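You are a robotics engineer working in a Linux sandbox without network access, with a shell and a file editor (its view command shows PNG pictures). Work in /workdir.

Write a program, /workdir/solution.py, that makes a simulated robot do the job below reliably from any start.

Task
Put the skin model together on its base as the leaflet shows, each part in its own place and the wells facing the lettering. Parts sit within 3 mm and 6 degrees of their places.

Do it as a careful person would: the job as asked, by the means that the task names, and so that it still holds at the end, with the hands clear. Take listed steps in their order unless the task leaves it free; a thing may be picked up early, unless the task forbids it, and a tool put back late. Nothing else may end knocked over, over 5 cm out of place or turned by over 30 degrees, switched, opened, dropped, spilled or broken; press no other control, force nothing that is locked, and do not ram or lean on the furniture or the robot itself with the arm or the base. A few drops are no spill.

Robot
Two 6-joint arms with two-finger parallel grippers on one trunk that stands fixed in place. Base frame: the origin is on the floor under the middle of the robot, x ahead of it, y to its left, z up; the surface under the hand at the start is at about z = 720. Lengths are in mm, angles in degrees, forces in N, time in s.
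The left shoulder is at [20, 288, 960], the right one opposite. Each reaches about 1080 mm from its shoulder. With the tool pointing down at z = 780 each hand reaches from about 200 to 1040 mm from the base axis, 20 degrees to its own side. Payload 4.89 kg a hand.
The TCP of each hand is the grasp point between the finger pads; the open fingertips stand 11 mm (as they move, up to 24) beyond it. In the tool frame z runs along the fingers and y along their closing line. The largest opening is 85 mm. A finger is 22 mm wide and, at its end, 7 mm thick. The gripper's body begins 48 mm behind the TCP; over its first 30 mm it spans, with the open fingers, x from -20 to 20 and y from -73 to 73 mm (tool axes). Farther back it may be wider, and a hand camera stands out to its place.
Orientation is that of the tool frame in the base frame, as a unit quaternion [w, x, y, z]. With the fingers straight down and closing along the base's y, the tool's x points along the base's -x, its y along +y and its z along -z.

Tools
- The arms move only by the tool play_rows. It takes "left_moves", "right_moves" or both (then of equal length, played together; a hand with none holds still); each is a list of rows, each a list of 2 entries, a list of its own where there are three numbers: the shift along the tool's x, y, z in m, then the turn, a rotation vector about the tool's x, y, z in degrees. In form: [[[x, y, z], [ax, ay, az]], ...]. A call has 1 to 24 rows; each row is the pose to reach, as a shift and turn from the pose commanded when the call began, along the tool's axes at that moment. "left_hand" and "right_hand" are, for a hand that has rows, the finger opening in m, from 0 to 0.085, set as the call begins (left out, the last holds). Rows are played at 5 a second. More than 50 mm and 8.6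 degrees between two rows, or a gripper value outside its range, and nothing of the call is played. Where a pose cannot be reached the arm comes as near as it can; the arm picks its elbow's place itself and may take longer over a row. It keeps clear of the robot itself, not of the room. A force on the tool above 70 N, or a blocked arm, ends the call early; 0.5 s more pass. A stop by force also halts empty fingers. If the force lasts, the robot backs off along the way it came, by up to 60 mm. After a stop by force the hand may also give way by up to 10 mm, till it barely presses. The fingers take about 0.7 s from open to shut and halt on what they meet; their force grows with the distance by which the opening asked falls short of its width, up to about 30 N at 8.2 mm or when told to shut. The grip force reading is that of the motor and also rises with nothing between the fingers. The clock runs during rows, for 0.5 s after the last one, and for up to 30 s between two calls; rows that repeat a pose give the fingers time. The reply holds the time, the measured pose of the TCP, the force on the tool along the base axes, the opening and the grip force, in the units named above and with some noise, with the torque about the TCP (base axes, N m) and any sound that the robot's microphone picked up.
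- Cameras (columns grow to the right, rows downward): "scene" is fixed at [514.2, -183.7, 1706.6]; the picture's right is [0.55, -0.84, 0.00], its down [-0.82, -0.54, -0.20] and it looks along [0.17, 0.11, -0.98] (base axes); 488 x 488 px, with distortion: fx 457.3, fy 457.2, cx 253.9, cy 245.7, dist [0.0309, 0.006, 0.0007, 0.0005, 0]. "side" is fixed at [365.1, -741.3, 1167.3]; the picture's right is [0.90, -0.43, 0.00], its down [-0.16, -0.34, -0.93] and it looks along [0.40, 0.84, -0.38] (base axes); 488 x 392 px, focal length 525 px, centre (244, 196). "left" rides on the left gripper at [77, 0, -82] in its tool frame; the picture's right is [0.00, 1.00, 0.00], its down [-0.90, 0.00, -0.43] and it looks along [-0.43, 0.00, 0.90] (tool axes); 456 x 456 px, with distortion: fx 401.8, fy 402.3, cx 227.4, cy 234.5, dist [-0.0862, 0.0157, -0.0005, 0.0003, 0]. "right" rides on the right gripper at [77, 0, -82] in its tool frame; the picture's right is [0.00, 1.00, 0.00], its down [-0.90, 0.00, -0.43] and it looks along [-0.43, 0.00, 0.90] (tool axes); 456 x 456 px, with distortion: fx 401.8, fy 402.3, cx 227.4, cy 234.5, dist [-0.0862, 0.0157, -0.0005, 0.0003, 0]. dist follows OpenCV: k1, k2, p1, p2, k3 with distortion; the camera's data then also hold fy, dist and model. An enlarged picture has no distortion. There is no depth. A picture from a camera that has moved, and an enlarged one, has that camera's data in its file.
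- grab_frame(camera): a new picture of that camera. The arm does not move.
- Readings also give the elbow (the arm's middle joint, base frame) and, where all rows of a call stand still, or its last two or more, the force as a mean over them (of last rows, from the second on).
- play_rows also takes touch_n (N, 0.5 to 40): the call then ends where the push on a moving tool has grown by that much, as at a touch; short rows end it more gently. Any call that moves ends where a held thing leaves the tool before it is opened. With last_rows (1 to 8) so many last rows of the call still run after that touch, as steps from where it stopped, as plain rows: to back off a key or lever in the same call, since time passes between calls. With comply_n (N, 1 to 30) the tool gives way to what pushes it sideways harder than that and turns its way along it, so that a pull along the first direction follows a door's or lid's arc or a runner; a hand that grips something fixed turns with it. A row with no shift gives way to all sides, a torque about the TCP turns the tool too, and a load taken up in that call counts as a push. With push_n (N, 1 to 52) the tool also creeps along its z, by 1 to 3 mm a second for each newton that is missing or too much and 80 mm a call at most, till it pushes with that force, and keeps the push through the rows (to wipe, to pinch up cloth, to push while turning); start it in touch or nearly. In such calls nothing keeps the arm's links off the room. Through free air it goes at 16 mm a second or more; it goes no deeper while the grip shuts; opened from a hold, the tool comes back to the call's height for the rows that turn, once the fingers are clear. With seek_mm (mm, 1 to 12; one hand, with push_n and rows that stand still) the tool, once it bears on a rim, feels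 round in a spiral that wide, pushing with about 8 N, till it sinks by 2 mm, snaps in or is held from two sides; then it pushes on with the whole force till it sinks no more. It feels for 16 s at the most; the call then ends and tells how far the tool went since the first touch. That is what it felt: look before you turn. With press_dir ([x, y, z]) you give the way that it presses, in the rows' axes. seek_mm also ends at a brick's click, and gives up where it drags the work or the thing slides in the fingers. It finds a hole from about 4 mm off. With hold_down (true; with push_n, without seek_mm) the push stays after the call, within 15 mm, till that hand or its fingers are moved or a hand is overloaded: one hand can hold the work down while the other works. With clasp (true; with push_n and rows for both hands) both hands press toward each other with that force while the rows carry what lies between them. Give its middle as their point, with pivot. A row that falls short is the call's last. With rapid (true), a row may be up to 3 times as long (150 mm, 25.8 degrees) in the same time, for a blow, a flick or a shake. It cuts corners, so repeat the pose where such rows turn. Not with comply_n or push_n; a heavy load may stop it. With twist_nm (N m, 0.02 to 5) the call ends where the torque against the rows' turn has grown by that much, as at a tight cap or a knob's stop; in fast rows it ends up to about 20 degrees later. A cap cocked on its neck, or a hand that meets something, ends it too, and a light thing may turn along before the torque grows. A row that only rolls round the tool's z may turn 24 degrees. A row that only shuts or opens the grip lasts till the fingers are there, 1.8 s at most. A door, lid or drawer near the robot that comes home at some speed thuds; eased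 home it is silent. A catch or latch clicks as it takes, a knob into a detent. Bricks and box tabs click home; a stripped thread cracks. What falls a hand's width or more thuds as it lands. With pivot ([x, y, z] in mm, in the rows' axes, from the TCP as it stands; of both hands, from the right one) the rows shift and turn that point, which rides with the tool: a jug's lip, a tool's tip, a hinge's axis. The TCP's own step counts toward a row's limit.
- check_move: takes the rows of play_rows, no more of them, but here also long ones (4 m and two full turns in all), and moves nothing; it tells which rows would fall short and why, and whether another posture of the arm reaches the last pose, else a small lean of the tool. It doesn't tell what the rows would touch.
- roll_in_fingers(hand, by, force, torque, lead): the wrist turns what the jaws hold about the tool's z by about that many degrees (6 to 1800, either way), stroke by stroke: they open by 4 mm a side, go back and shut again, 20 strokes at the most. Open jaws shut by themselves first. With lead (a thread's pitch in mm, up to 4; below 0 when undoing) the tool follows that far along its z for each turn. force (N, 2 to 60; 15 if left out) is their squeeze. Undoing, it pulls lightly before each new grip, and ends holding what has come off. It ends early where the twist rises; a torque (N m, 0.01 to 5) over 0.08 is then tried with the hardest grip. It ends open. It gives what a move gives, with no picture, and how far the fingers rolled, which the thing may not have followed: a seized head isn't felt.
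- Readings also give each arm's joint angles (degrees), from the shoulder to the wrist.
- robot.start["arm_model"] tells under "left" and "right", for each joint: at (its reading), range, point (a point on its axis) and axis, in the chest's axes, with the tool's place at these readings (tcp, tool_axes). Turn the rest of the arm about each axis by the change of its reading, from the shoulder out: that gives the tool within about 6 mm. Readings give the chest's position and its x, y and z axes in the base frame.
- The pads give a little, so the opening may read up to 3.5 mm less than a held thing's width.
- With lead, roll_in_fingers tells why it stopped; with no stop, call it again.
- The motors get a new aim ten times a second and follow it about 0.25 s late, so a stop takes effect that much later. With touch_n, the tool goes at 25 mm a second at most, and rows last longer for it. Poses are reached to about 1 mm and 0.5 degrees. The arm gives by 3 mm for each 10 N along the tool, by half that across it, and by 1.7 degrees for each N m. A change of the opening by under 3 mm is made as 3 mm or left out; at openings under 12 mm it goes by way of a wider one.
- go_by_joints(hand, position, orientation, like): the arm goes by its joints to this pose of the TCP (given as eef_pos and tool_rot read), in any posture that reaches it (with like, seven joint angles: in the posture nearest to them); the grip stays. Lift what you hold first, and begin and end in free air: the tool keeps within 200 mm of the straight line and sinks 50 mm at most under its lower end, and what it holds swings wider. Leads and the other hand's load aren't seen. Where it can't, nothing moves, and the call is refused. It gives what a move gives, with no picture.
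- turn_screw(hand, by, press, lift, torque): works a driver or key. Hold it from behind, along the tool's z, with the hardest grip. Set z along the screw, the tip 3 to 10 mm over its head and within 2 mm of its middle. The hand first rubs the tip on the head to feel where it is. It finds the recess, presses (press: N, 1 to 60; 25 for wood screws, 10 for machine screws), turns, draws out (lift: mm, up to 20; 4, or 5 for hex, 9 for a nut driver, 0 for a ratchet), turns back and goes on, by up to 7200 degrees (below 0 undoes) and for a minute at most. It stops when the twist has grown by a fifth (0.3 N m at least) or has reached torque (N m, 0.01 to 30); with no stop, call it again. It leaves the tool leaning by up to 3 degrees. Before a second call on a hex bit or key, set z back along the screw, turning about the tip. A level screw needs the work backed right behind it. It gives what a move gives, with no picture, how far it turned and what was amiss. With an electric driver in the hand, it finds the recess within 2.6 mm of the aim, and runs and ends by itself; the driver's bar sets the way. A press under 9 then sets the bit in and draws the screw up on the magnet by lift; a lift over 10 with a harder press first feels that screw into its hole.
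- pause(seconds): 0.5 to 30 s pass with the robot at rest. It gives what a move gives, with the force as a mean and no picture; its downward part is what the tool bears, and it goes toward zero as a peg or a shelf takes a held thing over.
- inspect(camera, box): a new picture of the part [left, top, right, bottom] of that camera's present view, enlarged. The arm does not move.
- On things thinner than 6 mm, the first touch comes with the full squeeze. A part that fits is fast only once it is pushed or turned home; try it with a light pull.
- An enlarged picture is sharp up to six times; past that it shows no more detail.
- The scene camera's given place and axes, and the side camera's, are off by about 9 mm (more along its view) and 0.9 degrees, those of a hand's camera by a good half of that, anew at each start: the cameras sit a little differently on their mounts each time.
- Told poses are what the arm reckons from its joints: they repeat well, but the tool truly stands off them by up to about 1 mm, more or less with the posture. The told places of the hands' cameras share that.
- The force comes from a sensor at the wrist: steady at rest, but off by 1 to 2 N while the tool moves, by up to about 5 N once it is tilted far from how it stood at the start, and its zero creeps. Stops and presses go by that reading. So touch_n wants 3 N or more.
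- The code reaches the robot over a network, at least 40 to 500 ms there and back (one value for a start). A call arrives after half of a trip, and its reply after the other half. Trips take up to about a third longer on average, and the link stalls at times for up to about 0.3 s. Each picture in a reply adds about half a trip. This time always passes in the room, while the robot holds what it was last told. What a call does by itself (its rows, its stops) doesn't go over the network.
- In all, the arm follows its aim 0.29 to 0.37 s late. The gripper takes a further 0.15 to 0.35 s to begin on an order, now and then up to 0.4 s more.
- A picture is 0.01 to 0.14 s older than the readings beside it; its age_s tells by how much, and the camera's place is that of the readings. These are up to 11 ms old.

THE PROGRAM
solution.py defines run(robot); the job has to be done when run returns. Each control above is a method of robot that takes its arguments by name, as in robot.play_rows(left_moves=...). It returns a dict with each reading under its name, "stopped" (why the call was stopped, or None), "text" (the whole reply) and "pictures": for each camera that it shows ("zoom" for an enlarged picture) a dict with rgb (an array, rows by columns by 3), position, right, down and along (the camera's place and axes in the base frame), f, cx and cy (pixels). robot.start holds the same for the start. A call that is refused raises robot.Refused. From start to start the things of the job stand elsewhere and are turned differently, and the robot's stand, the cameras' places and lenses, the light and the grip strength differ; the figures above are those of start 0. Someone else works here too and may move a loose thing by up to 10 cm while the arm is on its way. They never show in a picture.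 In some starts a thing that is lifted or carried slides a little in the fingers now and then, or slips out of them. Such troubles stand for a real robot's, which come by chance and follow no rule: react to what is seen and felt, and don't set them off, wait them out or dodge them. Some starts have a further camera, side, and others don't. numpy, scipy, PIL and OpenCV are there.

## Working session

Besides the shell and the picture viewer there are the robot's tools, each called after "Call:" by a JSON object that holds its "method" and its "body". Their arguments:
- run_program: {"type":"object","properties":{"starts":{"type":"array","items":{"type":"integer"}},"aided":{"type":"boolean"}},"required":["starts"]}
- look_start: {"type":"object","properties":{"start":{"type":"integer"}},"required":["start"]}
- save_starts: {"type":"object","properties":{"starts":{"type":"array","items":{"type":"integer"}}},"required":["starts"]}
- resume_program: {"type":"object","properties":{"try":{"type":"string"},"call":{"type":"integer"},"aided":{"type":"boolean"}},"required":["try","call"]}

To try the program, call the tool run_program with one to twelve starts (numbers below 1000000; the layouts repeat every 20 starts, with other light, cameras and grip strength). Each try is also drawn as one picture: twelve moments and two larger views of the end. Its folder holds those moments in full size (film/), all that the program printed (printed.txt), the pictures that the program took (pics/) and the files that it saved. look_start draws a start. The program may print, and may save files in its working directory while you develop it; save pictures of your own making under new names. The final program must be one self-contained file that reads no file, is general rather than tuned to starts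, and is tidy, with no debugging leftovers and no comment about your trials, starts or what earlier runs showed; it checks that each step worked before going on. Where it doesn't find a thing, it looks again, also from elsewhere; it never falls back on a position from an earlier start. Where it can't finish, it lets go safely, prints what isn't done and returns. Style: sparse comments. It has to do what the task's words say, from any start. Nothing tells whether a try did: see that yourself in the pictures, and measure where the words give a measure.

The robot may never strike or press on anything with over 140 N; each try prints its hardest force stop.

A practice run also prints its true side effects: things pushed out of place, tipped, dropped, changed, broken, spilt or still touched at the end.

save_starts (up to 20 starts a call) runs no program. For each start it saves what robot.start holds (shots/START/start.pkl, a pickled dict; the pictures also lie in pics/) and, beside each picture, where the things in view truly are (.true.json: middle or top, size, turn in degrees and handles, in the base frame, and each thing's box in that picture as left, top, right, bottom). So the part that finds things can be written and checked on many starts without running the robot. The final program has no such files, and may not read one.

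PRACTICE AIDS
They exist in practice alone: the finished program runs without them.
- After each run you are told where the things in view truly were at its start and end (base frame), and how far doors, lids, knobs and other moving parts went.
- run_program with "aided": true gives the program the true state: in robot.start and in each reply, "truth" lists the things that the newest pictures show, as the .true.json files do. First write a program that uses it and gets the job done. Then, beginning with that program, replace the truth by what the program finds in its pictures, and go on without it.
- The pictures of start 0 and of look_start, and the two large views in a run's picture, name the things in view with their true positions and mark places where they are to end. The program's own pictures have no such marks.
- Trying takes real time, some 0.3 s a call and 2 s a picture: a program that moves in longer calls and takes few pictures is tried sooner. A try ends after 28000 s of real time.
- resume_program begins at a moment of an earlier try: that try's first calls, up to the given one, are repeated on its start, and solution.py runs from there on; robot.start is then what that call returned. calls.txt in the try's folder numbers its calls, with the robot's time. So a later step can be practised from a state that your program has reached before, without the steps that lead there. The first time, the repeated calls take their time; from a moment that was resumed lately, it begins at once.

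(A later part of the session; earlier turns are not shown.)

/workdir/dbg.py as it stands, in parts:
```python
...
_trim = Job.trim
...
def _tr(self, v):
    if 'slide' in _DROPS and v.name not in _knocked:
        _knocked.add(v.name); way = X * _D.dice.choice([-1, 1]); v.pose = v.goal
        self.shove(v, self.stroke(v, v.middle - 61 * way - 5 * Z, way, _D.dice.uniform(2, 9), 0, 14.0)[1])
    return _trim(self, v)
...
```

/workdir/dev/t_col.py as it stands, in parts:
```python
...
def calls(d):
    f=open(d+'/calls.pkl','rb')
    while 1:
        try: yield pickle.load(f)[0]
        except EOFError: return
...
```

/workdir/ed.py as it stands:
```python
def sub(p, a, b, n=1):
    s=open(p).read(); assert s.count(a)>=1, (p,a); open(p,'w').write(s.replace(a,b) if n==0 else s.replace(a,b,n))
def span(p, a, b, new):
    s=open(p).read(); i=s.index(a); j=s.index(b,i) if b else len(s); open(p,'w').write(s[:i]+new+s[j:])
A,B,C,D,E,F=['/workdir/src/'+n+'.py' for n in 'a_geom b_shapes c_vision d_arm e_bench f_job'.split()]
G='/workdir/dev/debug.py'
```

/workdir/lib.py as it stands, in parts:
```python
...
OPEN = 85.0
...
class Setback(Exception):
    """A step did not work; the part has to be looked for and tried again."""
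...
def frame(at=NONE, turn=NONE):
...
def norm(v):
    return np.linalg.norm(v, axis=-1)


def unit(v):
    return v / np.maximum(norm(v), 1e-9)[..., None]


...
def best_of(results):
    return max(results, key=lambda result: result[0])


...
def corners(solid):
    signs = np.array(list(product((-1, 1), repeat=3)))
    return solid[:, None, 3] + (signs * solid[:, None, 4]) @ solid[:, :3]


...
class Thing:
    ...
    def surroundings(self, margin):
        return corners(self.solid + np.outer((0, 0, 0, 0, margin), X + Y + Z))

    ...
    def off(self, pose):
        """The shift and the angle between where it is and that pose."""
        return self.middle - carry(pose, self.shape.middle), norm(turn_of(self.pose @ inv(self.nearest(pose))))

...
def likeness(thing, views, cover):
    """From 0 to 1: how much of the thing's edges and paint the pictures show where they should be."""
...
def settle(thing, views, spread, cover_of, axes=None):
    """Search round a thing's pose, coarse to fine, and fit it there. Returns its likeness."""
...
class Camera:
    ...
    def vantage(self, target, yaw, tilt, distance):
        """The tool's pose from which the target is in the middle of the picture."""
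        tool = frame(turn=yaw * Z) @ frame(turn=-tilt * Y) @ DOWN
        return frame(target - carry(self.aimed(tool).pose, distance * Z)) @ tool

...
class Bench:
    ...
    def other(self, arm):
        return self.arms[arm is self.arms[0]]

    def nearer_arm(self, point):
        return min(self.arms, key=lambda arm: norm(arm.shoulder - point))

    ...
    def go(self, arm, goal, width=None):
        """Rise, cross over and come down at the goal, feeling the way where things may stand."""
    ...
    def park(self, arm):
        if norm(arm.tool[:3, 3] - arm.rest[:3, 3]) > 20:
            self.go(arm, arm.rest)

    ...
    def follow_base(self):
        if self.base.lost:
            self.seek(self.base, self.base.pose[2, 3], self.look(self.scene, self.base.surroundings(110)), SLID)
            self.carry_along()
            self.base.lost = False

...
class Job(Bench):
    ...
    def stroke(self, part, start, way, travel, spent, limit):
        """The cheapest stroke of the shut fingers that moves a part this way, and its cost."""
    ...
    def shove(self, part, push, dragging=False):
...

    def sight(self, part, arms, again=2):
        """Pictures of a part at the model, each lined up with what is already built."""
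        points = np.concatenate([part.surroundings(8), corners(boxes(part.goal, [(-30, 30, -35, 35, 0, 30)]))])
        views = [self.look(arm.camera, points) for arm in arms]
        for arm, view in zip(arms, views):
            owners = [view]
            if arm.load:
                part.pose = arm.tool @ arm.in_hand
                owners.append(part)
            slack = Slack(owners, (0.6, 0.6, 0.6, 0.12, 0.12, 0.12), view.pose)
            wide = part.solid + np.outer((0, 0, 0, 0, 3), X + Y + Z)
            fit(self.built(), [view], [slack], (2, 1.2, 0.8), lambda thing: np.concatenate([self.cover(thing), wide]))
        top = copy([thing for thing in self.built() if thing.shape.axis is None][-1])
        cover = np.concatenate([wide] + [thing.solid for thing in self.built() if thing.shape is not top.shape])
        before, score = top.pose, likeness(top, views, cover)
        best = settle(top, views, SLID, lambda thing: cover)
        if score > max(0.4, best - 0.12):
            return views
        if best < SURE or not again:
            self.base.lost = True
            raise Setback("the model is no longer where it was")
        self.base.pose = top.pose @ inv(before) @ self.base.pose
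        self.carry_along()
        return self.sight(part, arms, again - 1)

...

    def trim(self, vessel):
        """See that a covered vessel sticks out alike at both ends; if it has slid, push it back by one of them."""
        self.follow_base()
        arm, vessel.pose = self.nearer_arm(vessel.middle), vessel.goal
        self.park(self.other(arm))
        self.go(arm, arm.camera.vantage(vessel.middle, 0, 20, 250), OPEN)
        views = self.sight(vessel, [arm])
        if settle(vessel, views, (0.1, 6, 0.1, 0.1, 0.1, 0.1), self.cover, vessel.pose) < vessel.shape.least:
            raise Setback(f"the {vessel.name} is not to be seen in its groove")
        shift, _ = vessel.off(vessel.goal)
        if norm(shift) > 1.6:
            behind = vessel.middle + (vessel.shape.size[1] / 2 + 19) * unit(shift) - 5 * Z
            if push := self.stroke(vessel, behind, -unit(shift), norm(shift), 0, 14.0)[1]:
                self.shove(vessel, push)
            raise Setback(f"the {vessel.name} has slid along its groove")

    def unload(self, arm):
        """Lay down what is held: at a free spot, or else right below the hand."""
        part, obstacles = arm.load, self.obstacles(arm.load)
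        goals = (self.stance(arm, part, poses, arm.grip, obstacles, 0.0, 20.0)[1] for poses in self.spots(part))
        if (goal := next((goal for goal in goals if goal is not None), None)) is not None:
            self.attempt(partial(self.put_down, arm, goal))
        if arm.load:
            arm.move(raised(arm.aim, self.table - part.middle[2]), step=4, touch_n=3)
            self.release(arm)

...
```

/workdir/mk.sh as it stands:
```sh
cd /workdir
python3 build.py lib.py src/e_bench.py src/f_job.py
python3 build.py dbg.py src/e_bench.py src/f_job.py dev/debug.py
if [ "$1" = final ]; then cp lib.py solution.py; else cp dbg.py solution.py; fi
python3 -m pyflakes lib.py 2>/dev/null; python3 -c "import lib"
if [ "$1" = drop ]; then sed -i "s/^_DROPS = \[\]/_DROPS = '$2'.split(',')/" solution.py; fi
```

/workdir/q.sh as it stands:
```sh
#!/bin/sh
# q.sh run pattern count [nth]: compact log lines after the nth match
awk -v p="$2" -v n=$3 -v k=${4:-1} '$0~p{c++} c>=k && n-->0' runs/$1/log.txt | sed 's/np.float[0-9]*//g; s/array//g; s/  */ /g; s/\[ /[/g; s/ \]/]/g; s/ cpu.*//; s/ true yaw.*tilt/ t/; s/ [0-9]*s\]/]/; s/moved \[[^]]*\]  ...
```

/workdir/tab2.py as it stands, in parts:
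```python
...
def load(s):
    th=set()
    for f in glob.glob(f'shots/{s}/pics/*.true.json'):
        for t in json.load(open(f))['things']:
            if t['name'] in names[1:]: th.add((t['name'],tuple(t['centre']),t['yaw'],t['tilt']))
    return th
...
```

```bash
cd /workdir; for s in 92 73 97 86; do echo == $s; ./q.sh 025_start$s "advance epidermis done=True" 60 | grep -v "  model\|\] model"; done
```

```text
== 92
[370] advance epidermis done=True (([0, 0, 0]), (2.1359417532588745e-18))
[373] play left [636.7, 6.3, 810.5] F [-1.0, 1.2, 0.5] w 0.0 
[374] play left [636.3, 6.0, 795.9] F [-0.4, 0.9, 2.6] w 0.0 
[375] play left [645.0, 6.2, 798.1] F [-1.1, 0.5, 1.7] w 0.0 TOUCH4
[378] trim artery 0.72 at [689.9 6.1 774.9] z [-0 0.1] err [36.9 0.1 0.9] t 23
[382] play right [625.4, 6.3, 809.4] F [-0.3, -0.3, 0.1] w 0.0 
[383] play right [625.6, 6.1, 795.5] F [-1.9, -0.4, 2.4] w 0.0 
[384] play right [629.5, 6.2, 794.9] F [0.0, -0.5, 1.8] w 0.0 TOUCH3
[385] SETBACK the artery has slid along its groove
[388] trim artery 0.74 at [689.8 5.9 775] z [-0 0] err [38.8 0.9 1] t 23
[391] play left [621.5, 5.7, 810.3] F [-0.3, 0.9, 0.2] w 0.0 
[392] play left [622.5, 4.9, 795.9] F [-0.3, 0.8, 2.1] w 0.0 
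[393] play left [644.1, 5.8, 797.5] F [-2.9, 0.3, 2.8] w 0.0 
[394] SETBACK the artery has slid along its groove
[396] trim artery 0.68 at [691.6 5.8 774.9] z [0 -0.1] err [42.6 0.8 0.9] t 23
[399] play left [623.7, 4.9, 810.1] F [-1.2, 0.8, 0.0] w 0.0 
[400] play left [624.0, 4.6, 795.8] F [-0.7, 1.0, 2.2] w 0.0 
[401] play left [644.2, 5.5, 797.5] F [-1.5, 1.1, 1.8] w 0.0 
[402] SETBACK the artery has slid along its groove
[404] trim artery 0.76 at [690 5.8 774.9] z [0 -0.1] err [43 0.8 1.9] t 23
[407] play left [621.6, 5.3, 809.8] F [-0.5, 0.6, 1.0] w 0.0 
[408] play left [621.8, 5.1, 795.4] F [-1.1, 0.2, 1.0] w 0.0 
[409] play left [645.0, 4.9, 796.9] F [-0.9, 1.2, 1.4] w 0.0 
[410] SETBACK the artery has slid along its groove
[414] play right [637.8, -26.4, 809.3] F [-0.2, -0.3, 0.1] w 0.0 
[415] play right [637.7, -26.3, 794.4] F [0.0, -0.7, -0.1] w 0.0 
[416] play right [651.3, -26.1, 796.7] F [-0.5, -0.6, -0.1] w 0.0 
[419] trim vein 0.89 at [710.3 -26 775] z [0.1 0] err [-0.7 -0 -1] t 0
[422] play right [775.5, -26.1, 815.0] F [-0.4, -0.5, 0.2] w 0.0 
[423] play right [775.4, -26.1, 795.0] F [-0.2, -0.2, 0.0] w 0.0 
[424] play right [761.4, -26.6, 797.3] F [0.4, -0.1, -0.3] w 0.0 
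[425] SETBACK the vein has slid along its groove
[427] trim vein 0.91 at [704.8 -25.9 775] z [0 0] err [-0.2 0.1 -1] t 0
== 73
[561] advance epidermis done=True (([0, 0, 0]), (1.2424041724466862e-17))
[564] play left [772.7, 55.6, 810.8] F [0.7, 1.2, -0.1] w 0.0 
[565] play left [772.7, 56.0, 796.1] F [0.2, 1.0, 0.4] w 0.0 
[566] play left [755.9, 55.3, 797.7] F [0.7, 1.1, -0.8] w 0.0 
[569] trim artery 0.94 at [690.5 56.1 775.2] z [-0.1 -0] err [-0.5 0.1 -0.8] t 23
[572] play left [626.7, 57.4, 815.4] F [0.8, 1.2, 0.5] w 0.0 
[573] play left [625.8, 56.9, 795.1] F [0.9, 0.0, 0.0] w 0.0 
[574] play left [648.4, 56.8, 796.9] F [0.4, 0.2, 0.2] w 0.0 
[575] SETBACK the artery has slid along its groove
[577] trim artery 0.90 at [704.4 56.1 775.2] z [-0 0] err [-0.6 0.1 -0.8] t 23
[580] play left [637.3, 23.6, 810.3] F [1.0, 0.4, 0.1] w 0.0 
[581] play left [637.6, 23.1, 803.9] F [1.1, 0.0, 1.6] w 0.0 TOUCH4
[581] SETBACK the fingers met something on their way down
[583] trim vein 0.78 at [685.4 24.2 775.3] z [-0 -0] err [11.4 0.2 -0.7] t 23
[586] play left [621.3, 25.0, 814.5] F [0.9, 0.2, -0.1] w 0.0 
[587] play left [621.2, 24.5, 800.7] F [1.1, -0.2, 1.4] w 0.0 TOUCH5
[588] play left [631.1, 24.6, 801.6] F [1.5, 0.2, 2.2] w 0.0 TOUCH5
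[589] SETBACK the vein has slid along its groove
[591] trim vein 0.81 at [686.2 24.2 775.3] z [0 -0] err [11.2 0.2 -0.7] t 23
[595] play right [620.6, 25.3, 814.6] F [-0.5, -0.5, 0.6] w 0.0 
[596] play right [621.3, 25.3, 801.0] F [0.3, -0.3, 2.3] w 0.0 TOUCH5
[597] play right [624.4, 25.0, 801.8] F [-1.0, -0.5, 3.0] w 0.0 TOUCH3
[598] SETBACK the vein has slid along its groove
[601] trim vein 0.72 at [684.4 24.1 775.3] z [0 0.1] err [9.4 0.1 -0.7] t 23
[604] play left [619.8, 24.5, 809.9] F [0.5, 0.2, -0.7] w 0.0 
[605] play left [619.9, 24.4, 802.0] F [1.1, -0.5, 1.2] w 0.0 TOUCH4
[606] play left [622.9, 24.9, 802.3] F [1.7, 0.5, 1.5] w 0.0 TOUCH3
[607] SETBACK the vein has slid along its groove
== 97
[397] advance epidermis done=True (([0, 0, 0]), (5.268785123302402e-18))
[401] play right [773.6, -43.6, 811.7] F [0.6, -0.1, 0.4] w 0.0 
[402] play right [772.2, -43.2, 796.4] F [0.5, -0.1, 0.0] w 0.0 
[403] play right [759.9, -42.9, 799.2] F [1.0, -0.2, -0.2] w 0.0 
[406] trim artery 0.92 at [700.9 -43.4 776.4] z [-0 0.1] err [-0.1 0.6 0.4] t 0
[409] play right [636.3, -41.1, 816.3] F [0.1, -0.4, -0.2] w 0.0 
[410] play right [636.5, -39.9, 796.2] F [0.3, -0.7, 0.0] w 0.0 
[411] play right [648.4, -41.1, 798.0] F [-0.1, -0.4, 0.0] w 0.0 
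[412] SETBACK the artery has slid along its groove
[414] trim artery 0.89 at [704.7 -43.6 776.4] z [-0 0] err [-0.3 0.4 0.4] t 0
[417] play right [772.6, -75.5, 812.3] F [0.1, -0.3, -0.2] w 0.0 
[418] play right [772.5, -75.5, 796.5] F [0.2, -0.3, 0.1] w 0.0 
[419] play right [757.9, -75.0, 798.3] F [1.1, -0.1, -0.4] w 0.0 
[422] trim vein 0.93 at [698.5 -75.7 776.4] z [-0 -0] err [-0.5 0.3 0.4] t 23
[425] play right [634.3, -75.1, 817.5] F [-0.1, -0.6, 0.2] w 0.0 
[426] play right [634.1, -76.2, 796.8] F [0.0, -0.5, 0.0] w 0.0 
[427] play right [648.6, -75.9, 798.4] F [-0.2, -0.5, -0.1] w 0.0 
[428] SETBACK the vein has slid along its groove
[430] trim vein 0.91 at [704.8 -75.6 776.4] z [-0 -0] err [-1.2 0.4 0.4] t 23
== 86
[344] advance epidermis done=True (([0, 0, 0]), (0.0))
[348] play left [771.7, 56.6, 811.0] F [-0.1, -0.4, 0.6] w 0.0 
[349] play left [771.8, 56.8, 795.5] F [-0.1, -0.3, 0.2] w 0.0 
[350] play left [761.5, 56.7, 797.5] F [0.1, -0.8, -0.5] w 0.0 
[353] trim artery 0.87 at [702.6 56.3 775.7] z [0 0] err [-0.4 -0.7 -0.3] t 0
[356] play left [637.8, 56.4, 814.9] F [0.3, 0.5, 0.9] w 0.0 
[357] play left [637.8, 56.7, 795.0] F [0.5, 0.9, 0.6] w 0.0 
[358] play left [648.0, 57.1, 797.2] F [0.2, 0.1, 0.7] w 0.0 
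[359] SETBACK the artery has slid along its groove
[361] trim artery 0.91 at [704.5 56.3 775.7] z [0 0] err [-0.5 -0.7 -0.3] t 0
[364] play left [636.6, 24.6, 810.6] F [-0.3, 0.6, 0.8] w 0.0 
[365] play left [636.8, 24.3, 795.6] F [0.0, 0.7, 1.0] w 0.0 
[366] play left [648.2, 24.1, 797.5] F [-0.5, 0.4, 0.7] w 0.0 
[369] trim vein 0.91 at [707.6 24.2 775.7] z [0 -0] err [-0.4 -0.8 -0.3] t 23
[372] play left [771.6, 23.5, 815.4] F [-0.2, -0.2, 0.4] w 0.0 
[373] play left [771.5, 24.8, 795.8] F [0.2, -0.3, 0.3] w 0.0 
[374] play left [760.7, 24.7, 797.0] F [0.5, -0.1, 0.2] w 0.0 
[375] SETBACK the vein has slid along its groove
[377] trim vein 0.91 at [704.9 24.3 775.7] z [0 0] err [-0.1 -0.7 -0.3] t 23
```

```bash
cd /workdir && cat > dev/t_hist.py <<'E'
import pickle,sys,numpy as np
f=open(f'runs/{sys.argv[1]}/calls.pkl','rb'); n=-1; last={}
while 1:
    try: (name,kw,r),=pickle.load(f)
    except Exception: break
    n+=1
    for t in (r.get('truth') or []) if r.get('pictures') else []:
        if any(a in t['name'] for a in sys.argv[2:]):
            c=np.array(t['centre'])
            if t['name'] not in last or np.abs(c-last[t['name']][0]).max()>1.5: print(n,t['name'],c,'(before: call %s)'%last.get(t['name'],(0,0))[1]); last[t['name']]=[c,n]
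            last[t['name']][1]=n
E
python3 dev/t_hist.py 025_start92 artery epidermis; grep "DROP\|SETB" runs/025_start92/log.txt | head -5; python3 dev/t_hist.py 025_start73 vein epidermis;  grep "DROP\|SETB" runs/025_start73/log.txt | head
```

```text
0 epidermis layer [801. -10. 734.] (before: call 0)
0 model artery [750. 190. 742.] (before: call 0)
88 model artery [706.   7. 809.] (before: call 78)
96 model artery [706.   6. 776.] (before: call 89)
293 epidermis layer [801.  95. 734.] (before: call 284)
308 epidermis layer [850.  55. 734.] (before: call 298)
308 model artery [655.   6. 775.] (before: call 298)
357 epidermis layer [704. -11. 881.] (before: call 348)
361 epidermis layer [705. -10. 854.] (before: call 358)
368 epidermis layer [705. -10. 818.] (before: call 362)
378 model artery [653.   6. 774.] (before: call 369)
388 model artery [651.   5. 774.] (before: call 378)
396 model artery [649.   5. 774.] (before: call 388)
404 model artery [647.   5. 773.] (before: call 396)
419 model artery [644.   4. 772.] (before: call 404)
[305 702s] TEST DROP epidermis [752.6  42.4 881.4]
[306 704s] SETBACK test drop of the epidermis
[385 901s] SETBACK the artery has slid along its groove
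[394 924s] SETBACK the artery has slid along its groove
[402 940s] SETBACK the artery has slid along its groove
0 epidermis layer [801.  40. 734.] (before: call 0)
0 model vein [ 750. -160.  742.] (before: call 0)
117 model vein [705.  24. 808.] (before: call 107)
125 model vein [704.  24. 776.] (before: call 118)
382 epidermis layer [801. -66. 734.] (before: call 374)
397 epidermis layer [838. -34. 734.] (before: call 387)
397 model vein [674.  24. 776.] (before: call 387)
441 epidermis layer [796. -10. 734.] (before: call 431)
485 epidermis layer [788. -70. 734.] (before: call 478)
501 epidermis layer [788. -72. 734.] (before: call 491)
548 epidermis layer [704.  39. 882.] (before: call 539)
552 epidermis layer [705.  40. 854.] (before: call 549)
559 epidermis layer [705.  40. 818.] (before: call 553)
[199 424s] TEST DROP nerve ending [653.8 159.2 861.5]
[200 426s] SETBACK test drop of the nerve ending
[231 495s] SETBACK test roll
[394 857s] TEST DROP epidermis [753.1 -13.1 882.2]
[395 859s] SETBACK test drop of the epidermis
[439 967s] SETBACK the epidermis slipped out of the fingers
[499 1129s] SETBACK the epidermis slipped out of the fingers
[575 1307s] SETBACK the artery has slid along its groove
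[581 1319s] SETBACK the fingers met something on their way down
[589 1335s] SETBACK the vein has slid along its groove
```

```bash
cd /workdir && cat > e4.py <<'E'
from ed import *
span(F,'    def trim(self','    def unload','''    def trim(self, vessel):
        """See that a covered vessel sticks out alike at both ends; if it has slid, push it back by one of them."""
        self.follow_base()
        arm, vessel.pose = self.nearer_arm(vessel.middle), vessel.goal
        self.park(self.other(arm))
        self.go(arm, arm.camera.vantage(vessel.middle, -90 * arm.outward, 0, 300), OPEN)
        views, cover, results = self.sight(vessel, [arm], margin=45), self.cover(vessel), []
        for vessel.pose in vessel.goal @ frame(np.outer(range(-66, 67), Y)):
            results.append((likeness(vessel, views, cover), vessel.pose))
        vessel.pose = best_of(results)[1]
        if settle(vessel, views, (0.2, 1, 0.1, 0.1, 0.1, 0.5), self.cover, vessel.pose) < vessel.shape.least:
            raise Setback(f"the {vessel.name} is not to be seen in its groove")
        shift, _ = vessel.off(vessel.goal)
        if norm(shift) > 1.6:
            behind = vessel.middle + (vessel.shape.size[1] / 2 + 19) * unit(shift) - 8 * Z
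            if push := self.stroke(vessel, behind, -unit(shift), norm(shift), 0, 14.0)[1]:
                self.shove(vessel, push)
            raise Setback(f"the {vessel.name} has slid along its groove")

''')
sub(F,"def sight(self, part, arms, again=2):","def sight(self, part, arms, margin=8, again=2):")
sub(F,"np.concatenate([part.surroundings(8), corners(","np.concatenate([part.surroundings(margin), corners(")
sub(F,"return self.sight(part, arms, again - 1)","return self.sight(part, arms, margin, again - 1)")
sub(G,"_D.dice.uniform(2, 9), 0, 14.0)[1])","_D.dice.uniform(2, 11), 0, 14.0)[1])")
sub(G,'''    if 'slide' in _DROPS and v.name not in _knocked:
''','''    if 'slide' in _DROPS and v.name not in _knocked:
        _trim(self, v)
''')
E
PYTHONPATH=. python3 e4.py && sh mk.sh drop "slide,roll,nerve ending,epidermis"; for s in 92 73 97 86; do ./q.sh 025_start$s "plan_to_drag" 12 | grep -v "\] model" | head -9; done; ./q.sh 025_start73 "TEST DROP epidermis" 90 | grep -v "\] model\|gland\|nerve\|hair"
```

```text
[224] plan_to_drag nerve ('left', ([634.1, 173 , 761.5]), ([611.5, 168.4, 763.5]), (([0, -16, 0]), (11.594561122744611)))
[227] recheck nerve 0.93 at [649.2 182.7 734.5] z [-11.6 78.4] err [0.2 -1.3 -0.5] t 90
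[228] play left [634.6, 172.9, 776.7] F [-0.1, -0.2, 0.8] w 0.0 
[229] play left [634.8, 172.8, 762.5] F [0.3, -1.0, 3.4] w 0.0 
[230] play left [617.1, 168.9, 753.9] F [4.6, 0.4, 6.0] w 0.0 
[231] SETBACK test roll
[238] search nerve 0.84 (([639.9, 175.4, 758.3]), (0.77)) err [-6.1 -7.6 23.3] t 90
[241] examine nerve 0.61 at [644.1 185.5 754.7] z [-17.4 33.7] err [-1.9 2.5 19.7] t 90
[241] examine nerve 0.77 at [645.5 183.5 744.2] z [-11 58.9] err [-0.5 0.5 9.2] t 90
[394] TEST DROP epidermis [753.1 -13.1 882.2]
[395] SETBACK test drop of the epidermis
[402] search epidermis 0.85 (([834.7, -37.8, 744.6]), (1.0)) err [-3.3 -3.8 10.6] t 0
[404] examine epidermis 0.96 at [837.7 -33.1 734.7] z [-0.1 -0.1] err [-0.3 0.9 0.7] t 0
[406] examine epidermis 0.92 at [838.1 -33.5 734] z [-0.4 -0] err [0.1 0.5 0] t 0
[406] examine epidermis 0.92 at [838.1 -33.5 734] z [-0.4 -0] err [0.1 0.5 0] t 0
[406] advance epidermis done=False
[426] examine epidermis 0.89 at [838.3 -34 734.9] z [-0.2 0.1] err [0.3 -0 0.9] t 0
[428] examine epidermis 0.95 at [838.2 -33.4 734] z [-0.2 0] err [0.2 0.6 -0] t 0
[428] plan_to_seat epidermis 1.1 right grip [0 0 22.9] open 68.0 pick [-0 -0.2] 79 place [-0 0] 90 at [704.7 39.9 811.5]
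[431] recheck epidermis 0.97 at [837.8 -33.6 734.2] z [-0.2 -0.1] err [-0.2 0.4 0.2] t 0
[434] play right [837.8, -34.0, 750.1] F [-0.3, -0.4, 0.6] w 68.4 
[435] play right [837.8, -34.0, 750.4] F [-1.0, -1.1, 1.8] w 56.0 
[438] play right [755.5, 11.5, 897.5] F [0.1, -0.5, 0.4] w 42.4 stopped in row 11 (right hand): the held thing left the tool; the 
[439] SETBACK the epidermis slipped out of the fingers
[446] search epidermis 0.89 (([792.2, -13.9, 744.9]), (1.0)) err [-3.8 -3.9 10.9] t 0
[448] examine epidermis 0.88 at [795.6 -10.7 734.9] z [-0.2 0.2] err [-0.4 -0.7 0.9] t 0
[448] examine epidermis 0.88 at [795.6 -10.6 734.7] z [-0.2 0.2] err [-0.4 -0.6 0.7] t 0
[451] examine epidermis 0.90 at [795.8 -9.8 733.8] z [-0.4 0.1] err [-0.2 0.2 -0.2] t 0
[451] examine epidermis 0.90 at [795.8 -9.8 733.8] z [-0.4 0.1] err [-0.2 0.2 -0.2] t 0
[451] advance epidermis done=False
[471] examine epidermis 0.88 at [795.7 -10.4 734.7] z [-0.2 0.1] err [-0.3 -0.4 0.7] t 0
[474] examine epidermis 0.91 at [795.7 -9.8 734] z [-0.3 0] err [-0.3 0.2 0] t 0
[474] plan_to_seat epidermis none
[474] plan_to_shove epidermis ('left', ([812.6, 84.2, 755.2]), ([802.9, 16.9, 757.2]), (([-0, 8, 0]), (-98.19080048004061)))
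[478] recheck epidermis 0.96 at [795.7 -9.9 734.1] z [-0.3 0] err [-0.3 0.1 0.1] t 0
[479] play left [812.7, 84.0, 775.6] F [0.7, 0.4, 0.5] w 0.0 
[480] play left [812.5, 84.0, 755.9] F [0.2, 0.0, 0.5] w 0.0 
[481] play left [803.5, 16.2, 757.9] F [0.6, 1.0, 0.0] w 0.0 
[482] advance epidermis done=False
[485] examine epidermis 0.94 at [787.4 -69 734.7] z [-0.2 -0.1] err [-0.6 1 0.7] t 0
[488] examine epidermis 0.92 at [787.5 -69.4 734.2] z [-0.2 0] err [-0.5 0.6 0.2] t 0
[488] plan_to_seat epidermis 1.6 right grip [0 -14 22.9] open 68.0 pick [-0 -0.2] 81 place [-0 0] 90 at [704.7 39.9 811.5]
[491] recheck epidermis 0.95 at [787.6 -69.6 734.2] z [-0.2 -0] err [-0.4 0.4 0.2] t 0
[494] play right [785.4, -83.0, 750.5] F [-0.4, -0.3, 0.8] w 68.4 
[495] play right [784.8, -83.6, 750.6] F [0.8, 0.0, 1.2] w 56.0 
[498] play right [784.8, -83.5, 843.3] F [-0.5, 0.5, 0.3] w 42.4 stopped in row 4 (right hand): the held thing left the tool; the 
[499] SETBACK the epidermis slipped out of the fingers
[506] search epidermis 0.91 (([783.5, -75.6, 745.4]), (1.0)) err [-4.5 -3.6 11.4] t 0
[508] examine epidermis 0.81 at [787.1 -71.6 735.1] z [-0.7 1.5] err [-0.9 0.4 1.1] t 0
[508] examine epidermis 0.95 at [787.2 -71 734.7] z [-0.1 -0.1] err [-0.8 1 0.7] t 0
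[511] examine epidermis 0.93 at [787.4 -71.5 733.9] z [-0.3 0] err [-0.6 0.5 -0.1] t 0
[511] advance epidermis done=False
[532] examine epidermis 0.89 at [787.5 -72.3 734.5] z [-0.2 0.1] err [-0.5 -0.3 0.5] t 0
[535] examine epidermis 0.93 at [787.6 -71.7 733.8] z [-0.4 0.1] err [-0.4 0.3 -0.2] t 0
[535] plan_to_seat epidermis 2.4 left grip [0 -14 22.9] open 68.0 pick [-0.1 -0.4] -99 place [-0 -0] -90 at [704.7 39.9 811.5]
[539] recheck epidermis 0.98 at [787.4 -71.5 734.2] z [-0.3 0.1] err [-0.6 0.5 0.2] t 0
[542] play left [785.9, -84.4, 750.9] F [0.2, 0.0, 1.0] w 68.0 
[543] play left [785.8, -84.4, 751.0] F [0.0, 0.6, 1.4] w 56.0 
[549] check_load epidermis 0.95 at [703.5 39 881.8] z [0.2 -0.2] err [-0.5 0 -0.2] t 0
[551] play left [704.9, 26.8, 870.0] F [0.4, 0.0, -0.7] w 56.0 
```

Call:
{"method": "run_program", "body": {"starts": [92,73], "aided": true}}

```text
start 92: the program ran to its end; ended at 1129 s after 450 calls; force stops 0; side effects: none; picture: runs/026_start92/film.png
truly, at the start (base frame, mm): fat layer middle [870.0, 120.0, 741.0], turned -90.0 degrees; dermis layer middle [870.0, -140.0, 746.0], turned -90.0 degrees; epidermis layer middle [801.0, -10.0, 734.0], turned -90.0 degrees; model artery middle [750.0, 190.0, 742.0], turned -90.0 degrees; model vein middle [750.0, -210.0, 742.0], turned -90.0 degrees; hair follicle middle [660.0, 215.0, 762.0], turned -90.0 degrees; sweat gland middle [660.0, -185.0, 751.0], turned -90.0 degrees; nerve ending middle [588.0, 295.0, 740.0], turned -47.0 degrees; hair follicle middle [660.0, -235.0, 762.0], turned -90.0 degrees; red toner plug middle [642.0, -419.0, 726.0], turned 90.0 degrees; purple toner plug middle [642.0, -377.0, 726.0], turned 90.0 degrees; orange toner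 plug middle [642.0, -462.0, 726.0], turned 90.0 degrees; yellow toner plug middle [642.0, -334.0, 726.0], turned 90.0 degrees; blue toner plug middle [642.0, -504.0, 726.0], turned 90.0 degrees; purple toner plug middle [702.0, -398.0, 726.0], turned 90.0 degrees; red toner plug middle [702.0, -440.0, 726.0], turned 90.0 degrees
truly, at the end (base frame, mm): fat layer middle [705.0, -10.0, 763.0], turned -90.0 degrees; dermis layer middle [705.0, -10.0, 794.0], turned -90.0 degrees; epidermis layer middle [705.0, -10.0, 818.0], turned 90.0 degrees; model artery middle [705.0, 6.0, 776.0], turned -90.0 degrees; model vein middle [705.0, -26.0, 776.0], turned -90.0 degrees; hair follicle middle [682.0, 32.0, 822.0], turned -165.0 degrees; sweat gland middle [682.0, 5.0, 811.0], turned -164.0 degrees; nerve ending middle [682.0, -24.0, 808.0], turned -93.0 degrees; hair follicle middle [682.0, -51.0, 822.0], turned 0.0 degrees; orange toner plug middle [642.0, -462.0, 726.0], turned 90.0 degrees; blue toner plug middle [642.0, -504.0, 726.0], turned 90.0 degrees; red toner plug middle [642.0, -419.0, 726.0], turned 90.0 degrees; green toner plug middle [642.0, -547.0, 726.0], turned 90.0 degrees; purple toner plug middle [642.0, -377.0, 726.0], turned 90.0 degrees; yellow toner plug middle [642.0, -334.0, 726.0], turned 90.0 degrees; purple face towel middle [700.0, 426.0, 743.0], its own corners [[628.0, 504.0, 728.0], [622.0, 347.0, 739.0], [764.0, 355.0, 753.0], [716.0, 482.0, 763.0]], 29% lying open
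The skin model is put together.

start 73: the program ran to its end; ended at 1053 s after 468 calls; force stops 0; side effects: none; picture: runs/026_start73/film.png
truly, at the start (base frame, mm): fat layer middle [853.0, 222.0, 741.0], turned 107.0 degrees; dermis layer middle [870.0, -90.0, 746.0], turned -90.0 degrees; epidermis layer middle [801.0, 40.0, 734.0], turned -90.0 degrees; model artery middle [750.0, 240.0, 742.0], turned -90.0 degrees; model vein middle [750.0, -160.0, 742.0], turned -90.0 degrees; hair follicle middle [660.0, 265.0, 762.0], turned -90.0 degrees; sweat gland middle [659.0, -95.0, 751.0], turned -122.0 degrees; nerve ending middle [654.0, 159.0, 748.0], turned -11.0 degrees; hair follicle middle [660.0, -185.0, 762.0], turned -90.0 degrees; purple toner plug middle [642.0, -327.0, 726.0], turned 90.0 degrees; yellow toner plug middle [642.0, -284.0, 726.0], turned 90.0 degrees; red toner plug middle [642.0, -369.0, 726.0], turned 90.0 degrees; orange toner plug middle [642.0, -412.0, 726.0], turned 90.0 degrees; skin model base middle [705.0, 40.0, 776.0], turned -90.0 degrees; yellow toner plug middle [702.0, -306.0, 726.0], turned 90.0 degrees; purple toner plug middle [702.0, -348.0, 726.0], turned 90.0 degrees
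truly, at the end (base frame, mm): fat layer middle [705.0, 40.0, 763.0], turned -90.0 degrees; dermis layer middle [705.0, 40.0, 794.0], turned -90.0 degrees; epidermis layer middle [705.0, 40.0, 818.0], turned 90.0 degrees; model artery middle [705.0, 56.0, 776.0], turned -90.0 degrees; model vein middle [705.0, 24.0, 776.0], turned -90.0 degrees; hair follicle middle [683.0, 82.0, 822.0], turned 180.0 degrees; sweat gland middle [683.0, 53.0, 811.0], turned 164.0 degrees; nerve ending middle [683.0, 26.0, 808.0], turned -15.0 degrees; hair follicle middle [683.0, -2.0, 822.0], turned -30.0 degrees; green toner plug middle [642.0, -497.0, 726.0], turned 90.0 degrees; blue toner plug middle [642.0, -454.0, 726.0], turned 90.0 degrees; orange toner plug middle [642.0, -412.0, 726.0], turned 90.0 degrees; red toner plug middle [642.0, -369.0, 726.0], turned 90.0 degrees; purple toner plug middle [642.0, -327.0, 726.0], turned 90.0 degrees; purple face towel middle [700.0, 476.0, 743.0], its own corners [[628.0, 554.0, 728.0], [622.0, 397.0, 739.0], [764.0, 405.0, 753.0], [716.0, 532.0, 763.0]], 29% lying open; white towel dish middle [700.0, 475.0, 740.0], turned -90.0 degrees
The skin model is put together.
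```

```bash
cd /workdir && grep "examine epidermis\|confirm epidermis\|DROP epi\|trim" runs/026_start92/log.txt | sed 's/moved.*err/err/' | cut -c1-130; ls runs/026_start92/pics | tail -3; cat dev/call.py
```

```text
[295 681s]   examine epidermis 0.93 at [799.8 -10.8 735.6] err [-1.2 -0.8  1.6] true yaw -90.0 tilt 0
[298 688s]   examine epidermis 0.96 at [800.6  -9.8 734.3] err [-0.4  0.2  0.3] true yaw -90.0 tilt 0
[311 732s]   examine epidermis 0.98 at [802.9  93.9 735.4] err [-0.1 -1.1  1.4] true yaw -91.0 tilt 0
[313 738s]   examine epidermis 0.98 at [802.7  95.  733.8] err [-0.3  0.  -0.2] true yaw -91.0 tilt 0
[323 762s] TEST DROP epidermis [753.2  43.2 882.3]
[337 807s]   examine epidermis 0.56 at [916.3   1.8 737.2] err [134.3 -54.2  -8.8] true yaw -90.0 tilt 154
[337 807s]   examine epidermis 0.83 at [931.6 -14.1 726.2] err [149.6 -70.1 -19.8] true yaw -90.0 tilt 154
[340 818s]   examine epidermis 0.49 at [895.  -64.5 774.6] err [ 113.  -120.5   28.6] true yaw -90.0 tilt 154
[340 818s]   examine epidermis 0.74 at [913.8 -57.7 770.4] err [ 131.8 -113.7   24.4] true yaw -90.0 tilt 154
[343 831s]   examine epidermis 0.72 at [893.3 -62.9 777.3] err [ 111.3 -118.9   31.3] true yaw -90.0 tilt 154
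[343 831s]   examine epidermis 0.73 at [892.9 -62.3 777.8] err [ 110.9 -118.3   31.8] true yaw -90.0 tilt 154
[346 843s]   examine epidermis 0.64 at [900.3 -64.6 767.9] err [ 118.3 -120.6   21.9] true yaw -90.0 tilt 154
[346 843s]   examine epidermis 0.63 at [898.2 -70.  763. ] err [ 116.2 -126.    17. ] true yaw -90.0 tilt 154
[356 882s]   examine epidermis 0.49 at [777.8  43.4 763.9] err [ -4.2 -12.6  17.9] true yaw -90.0 tilt 154
[356 882s]   examine epidermis 0.98 at [781.9  57.1 746.5] err [-0.1  1.1  0.5] true yaw -90.0 tilt 154
[359 890s]   examine epidermis 0.99 at [782.2  56.4 745.2] err [ 0.2  0.4 -0.8] true yaw -90.0 tilt 154
[381 950s]   examine epidermis 0.97 at [781.7  56.8 746.5] err [-0.3  0.8  0.5] true yaw -90.0 tilt 154
[384 958s]   examine epidermis 0.99 at [782.1  56.2 745.5] err [ 0.1  0.2 -0.5] true yaw -90.0 tilt 154
[410 1015s]   confirm epidermis 0.95 at [704.9 -10.2 818.6] err [-0.1 -0.2  0.6] true yaw 90.0 tilt 180
[414 1029s]   trim artery 0.76 at [703.3   5.9 775.7] err [-0.7 -0.1 -0.3] true yaw -90.0 tilt 0
[422 1051s]   trim artery 0.85 at [708.1   5.7 775.8] err [ 0.1 -0.3 -0.2] true yaw -90.0 tilt 0
[430 1072s]   trim artery 0.75 at [704.3   6.  775.7] err [-0.7  0.  -0.3] true yaw -90.0 tilt 0
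[433 1081s]   trim vein 0.76 at [704.4 -26.  775.7] err [-0.6 -0.  -0.3] true yaw -90.0 tilt 19
[441 1103s]   trim vein 0.76 at [710.3 -26.  775.7] err [-0.7 -0.  -0.3] true yaw -90.0 tilt 23
[449 1124s]   trim vein 0.73 at [704.5 -26.  775.7] err [-0.5  0.  -0.3] true yaw -90.0 tilt 23
493_zoom.png
501_zoom.json
501_zoom.png
import sys,pickle,numpy as np
np.set_printoptions(precision=3,suppress=True,linewidth=200)
f=open(f'/workdir/runs/{sys.argv[1]}/calls.pkl','rb'); want=set(map(int,sys.argv[2:])); i=0
while i<=max(want):
    (name,kw,r),=pickle.load(f)
    if i in want:
        print(i,name,{k:(np.array(v).reshape(-1,6)[[0,-1]], len(v)) if 'moves' in k else v for k,v in kw.items()}); print(r['text'][:900]); print('stopped',r['stopped'])
    i+=1
```

```bash
cd /workdir && cat > dev/raw.py <<'E'
import sys,pickle,numpy as np,cv2
f=open(f'/workdir/runs/{sys.argv[1]}/calls.pkl','rb'); want=list(map(int,sys.argv[2:])); i=0; T={}
while i<=max(want):
    (name,kw,r),=pickle.load(f)
    if i in want and r.get('pictures'):
        im=cv2.resize(np.ascontiguousarray(np.array(list(r['pictures'].values())[0]['rgb'],np.uint8)[:,:,::-1]),(456,456)); cv2.putText(im,str(i),(3,14),0,0.5,(0,0,255),1); T[i]=im
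    i+=1
t=[T[i] for i in want if i in T]; c=min(3,len(t))
while len(t)%c: t.append(np.zeros_like(t[0]))
cv2.imwrite('/workdir/v/a.png',np.vstack([np.hstack(t[i:i+c]) for i in range(0,len(t),c)]))
E
python3 dev/raw.py 026_start92 311 313 356 359 410 414
```

```text
(no output)
```

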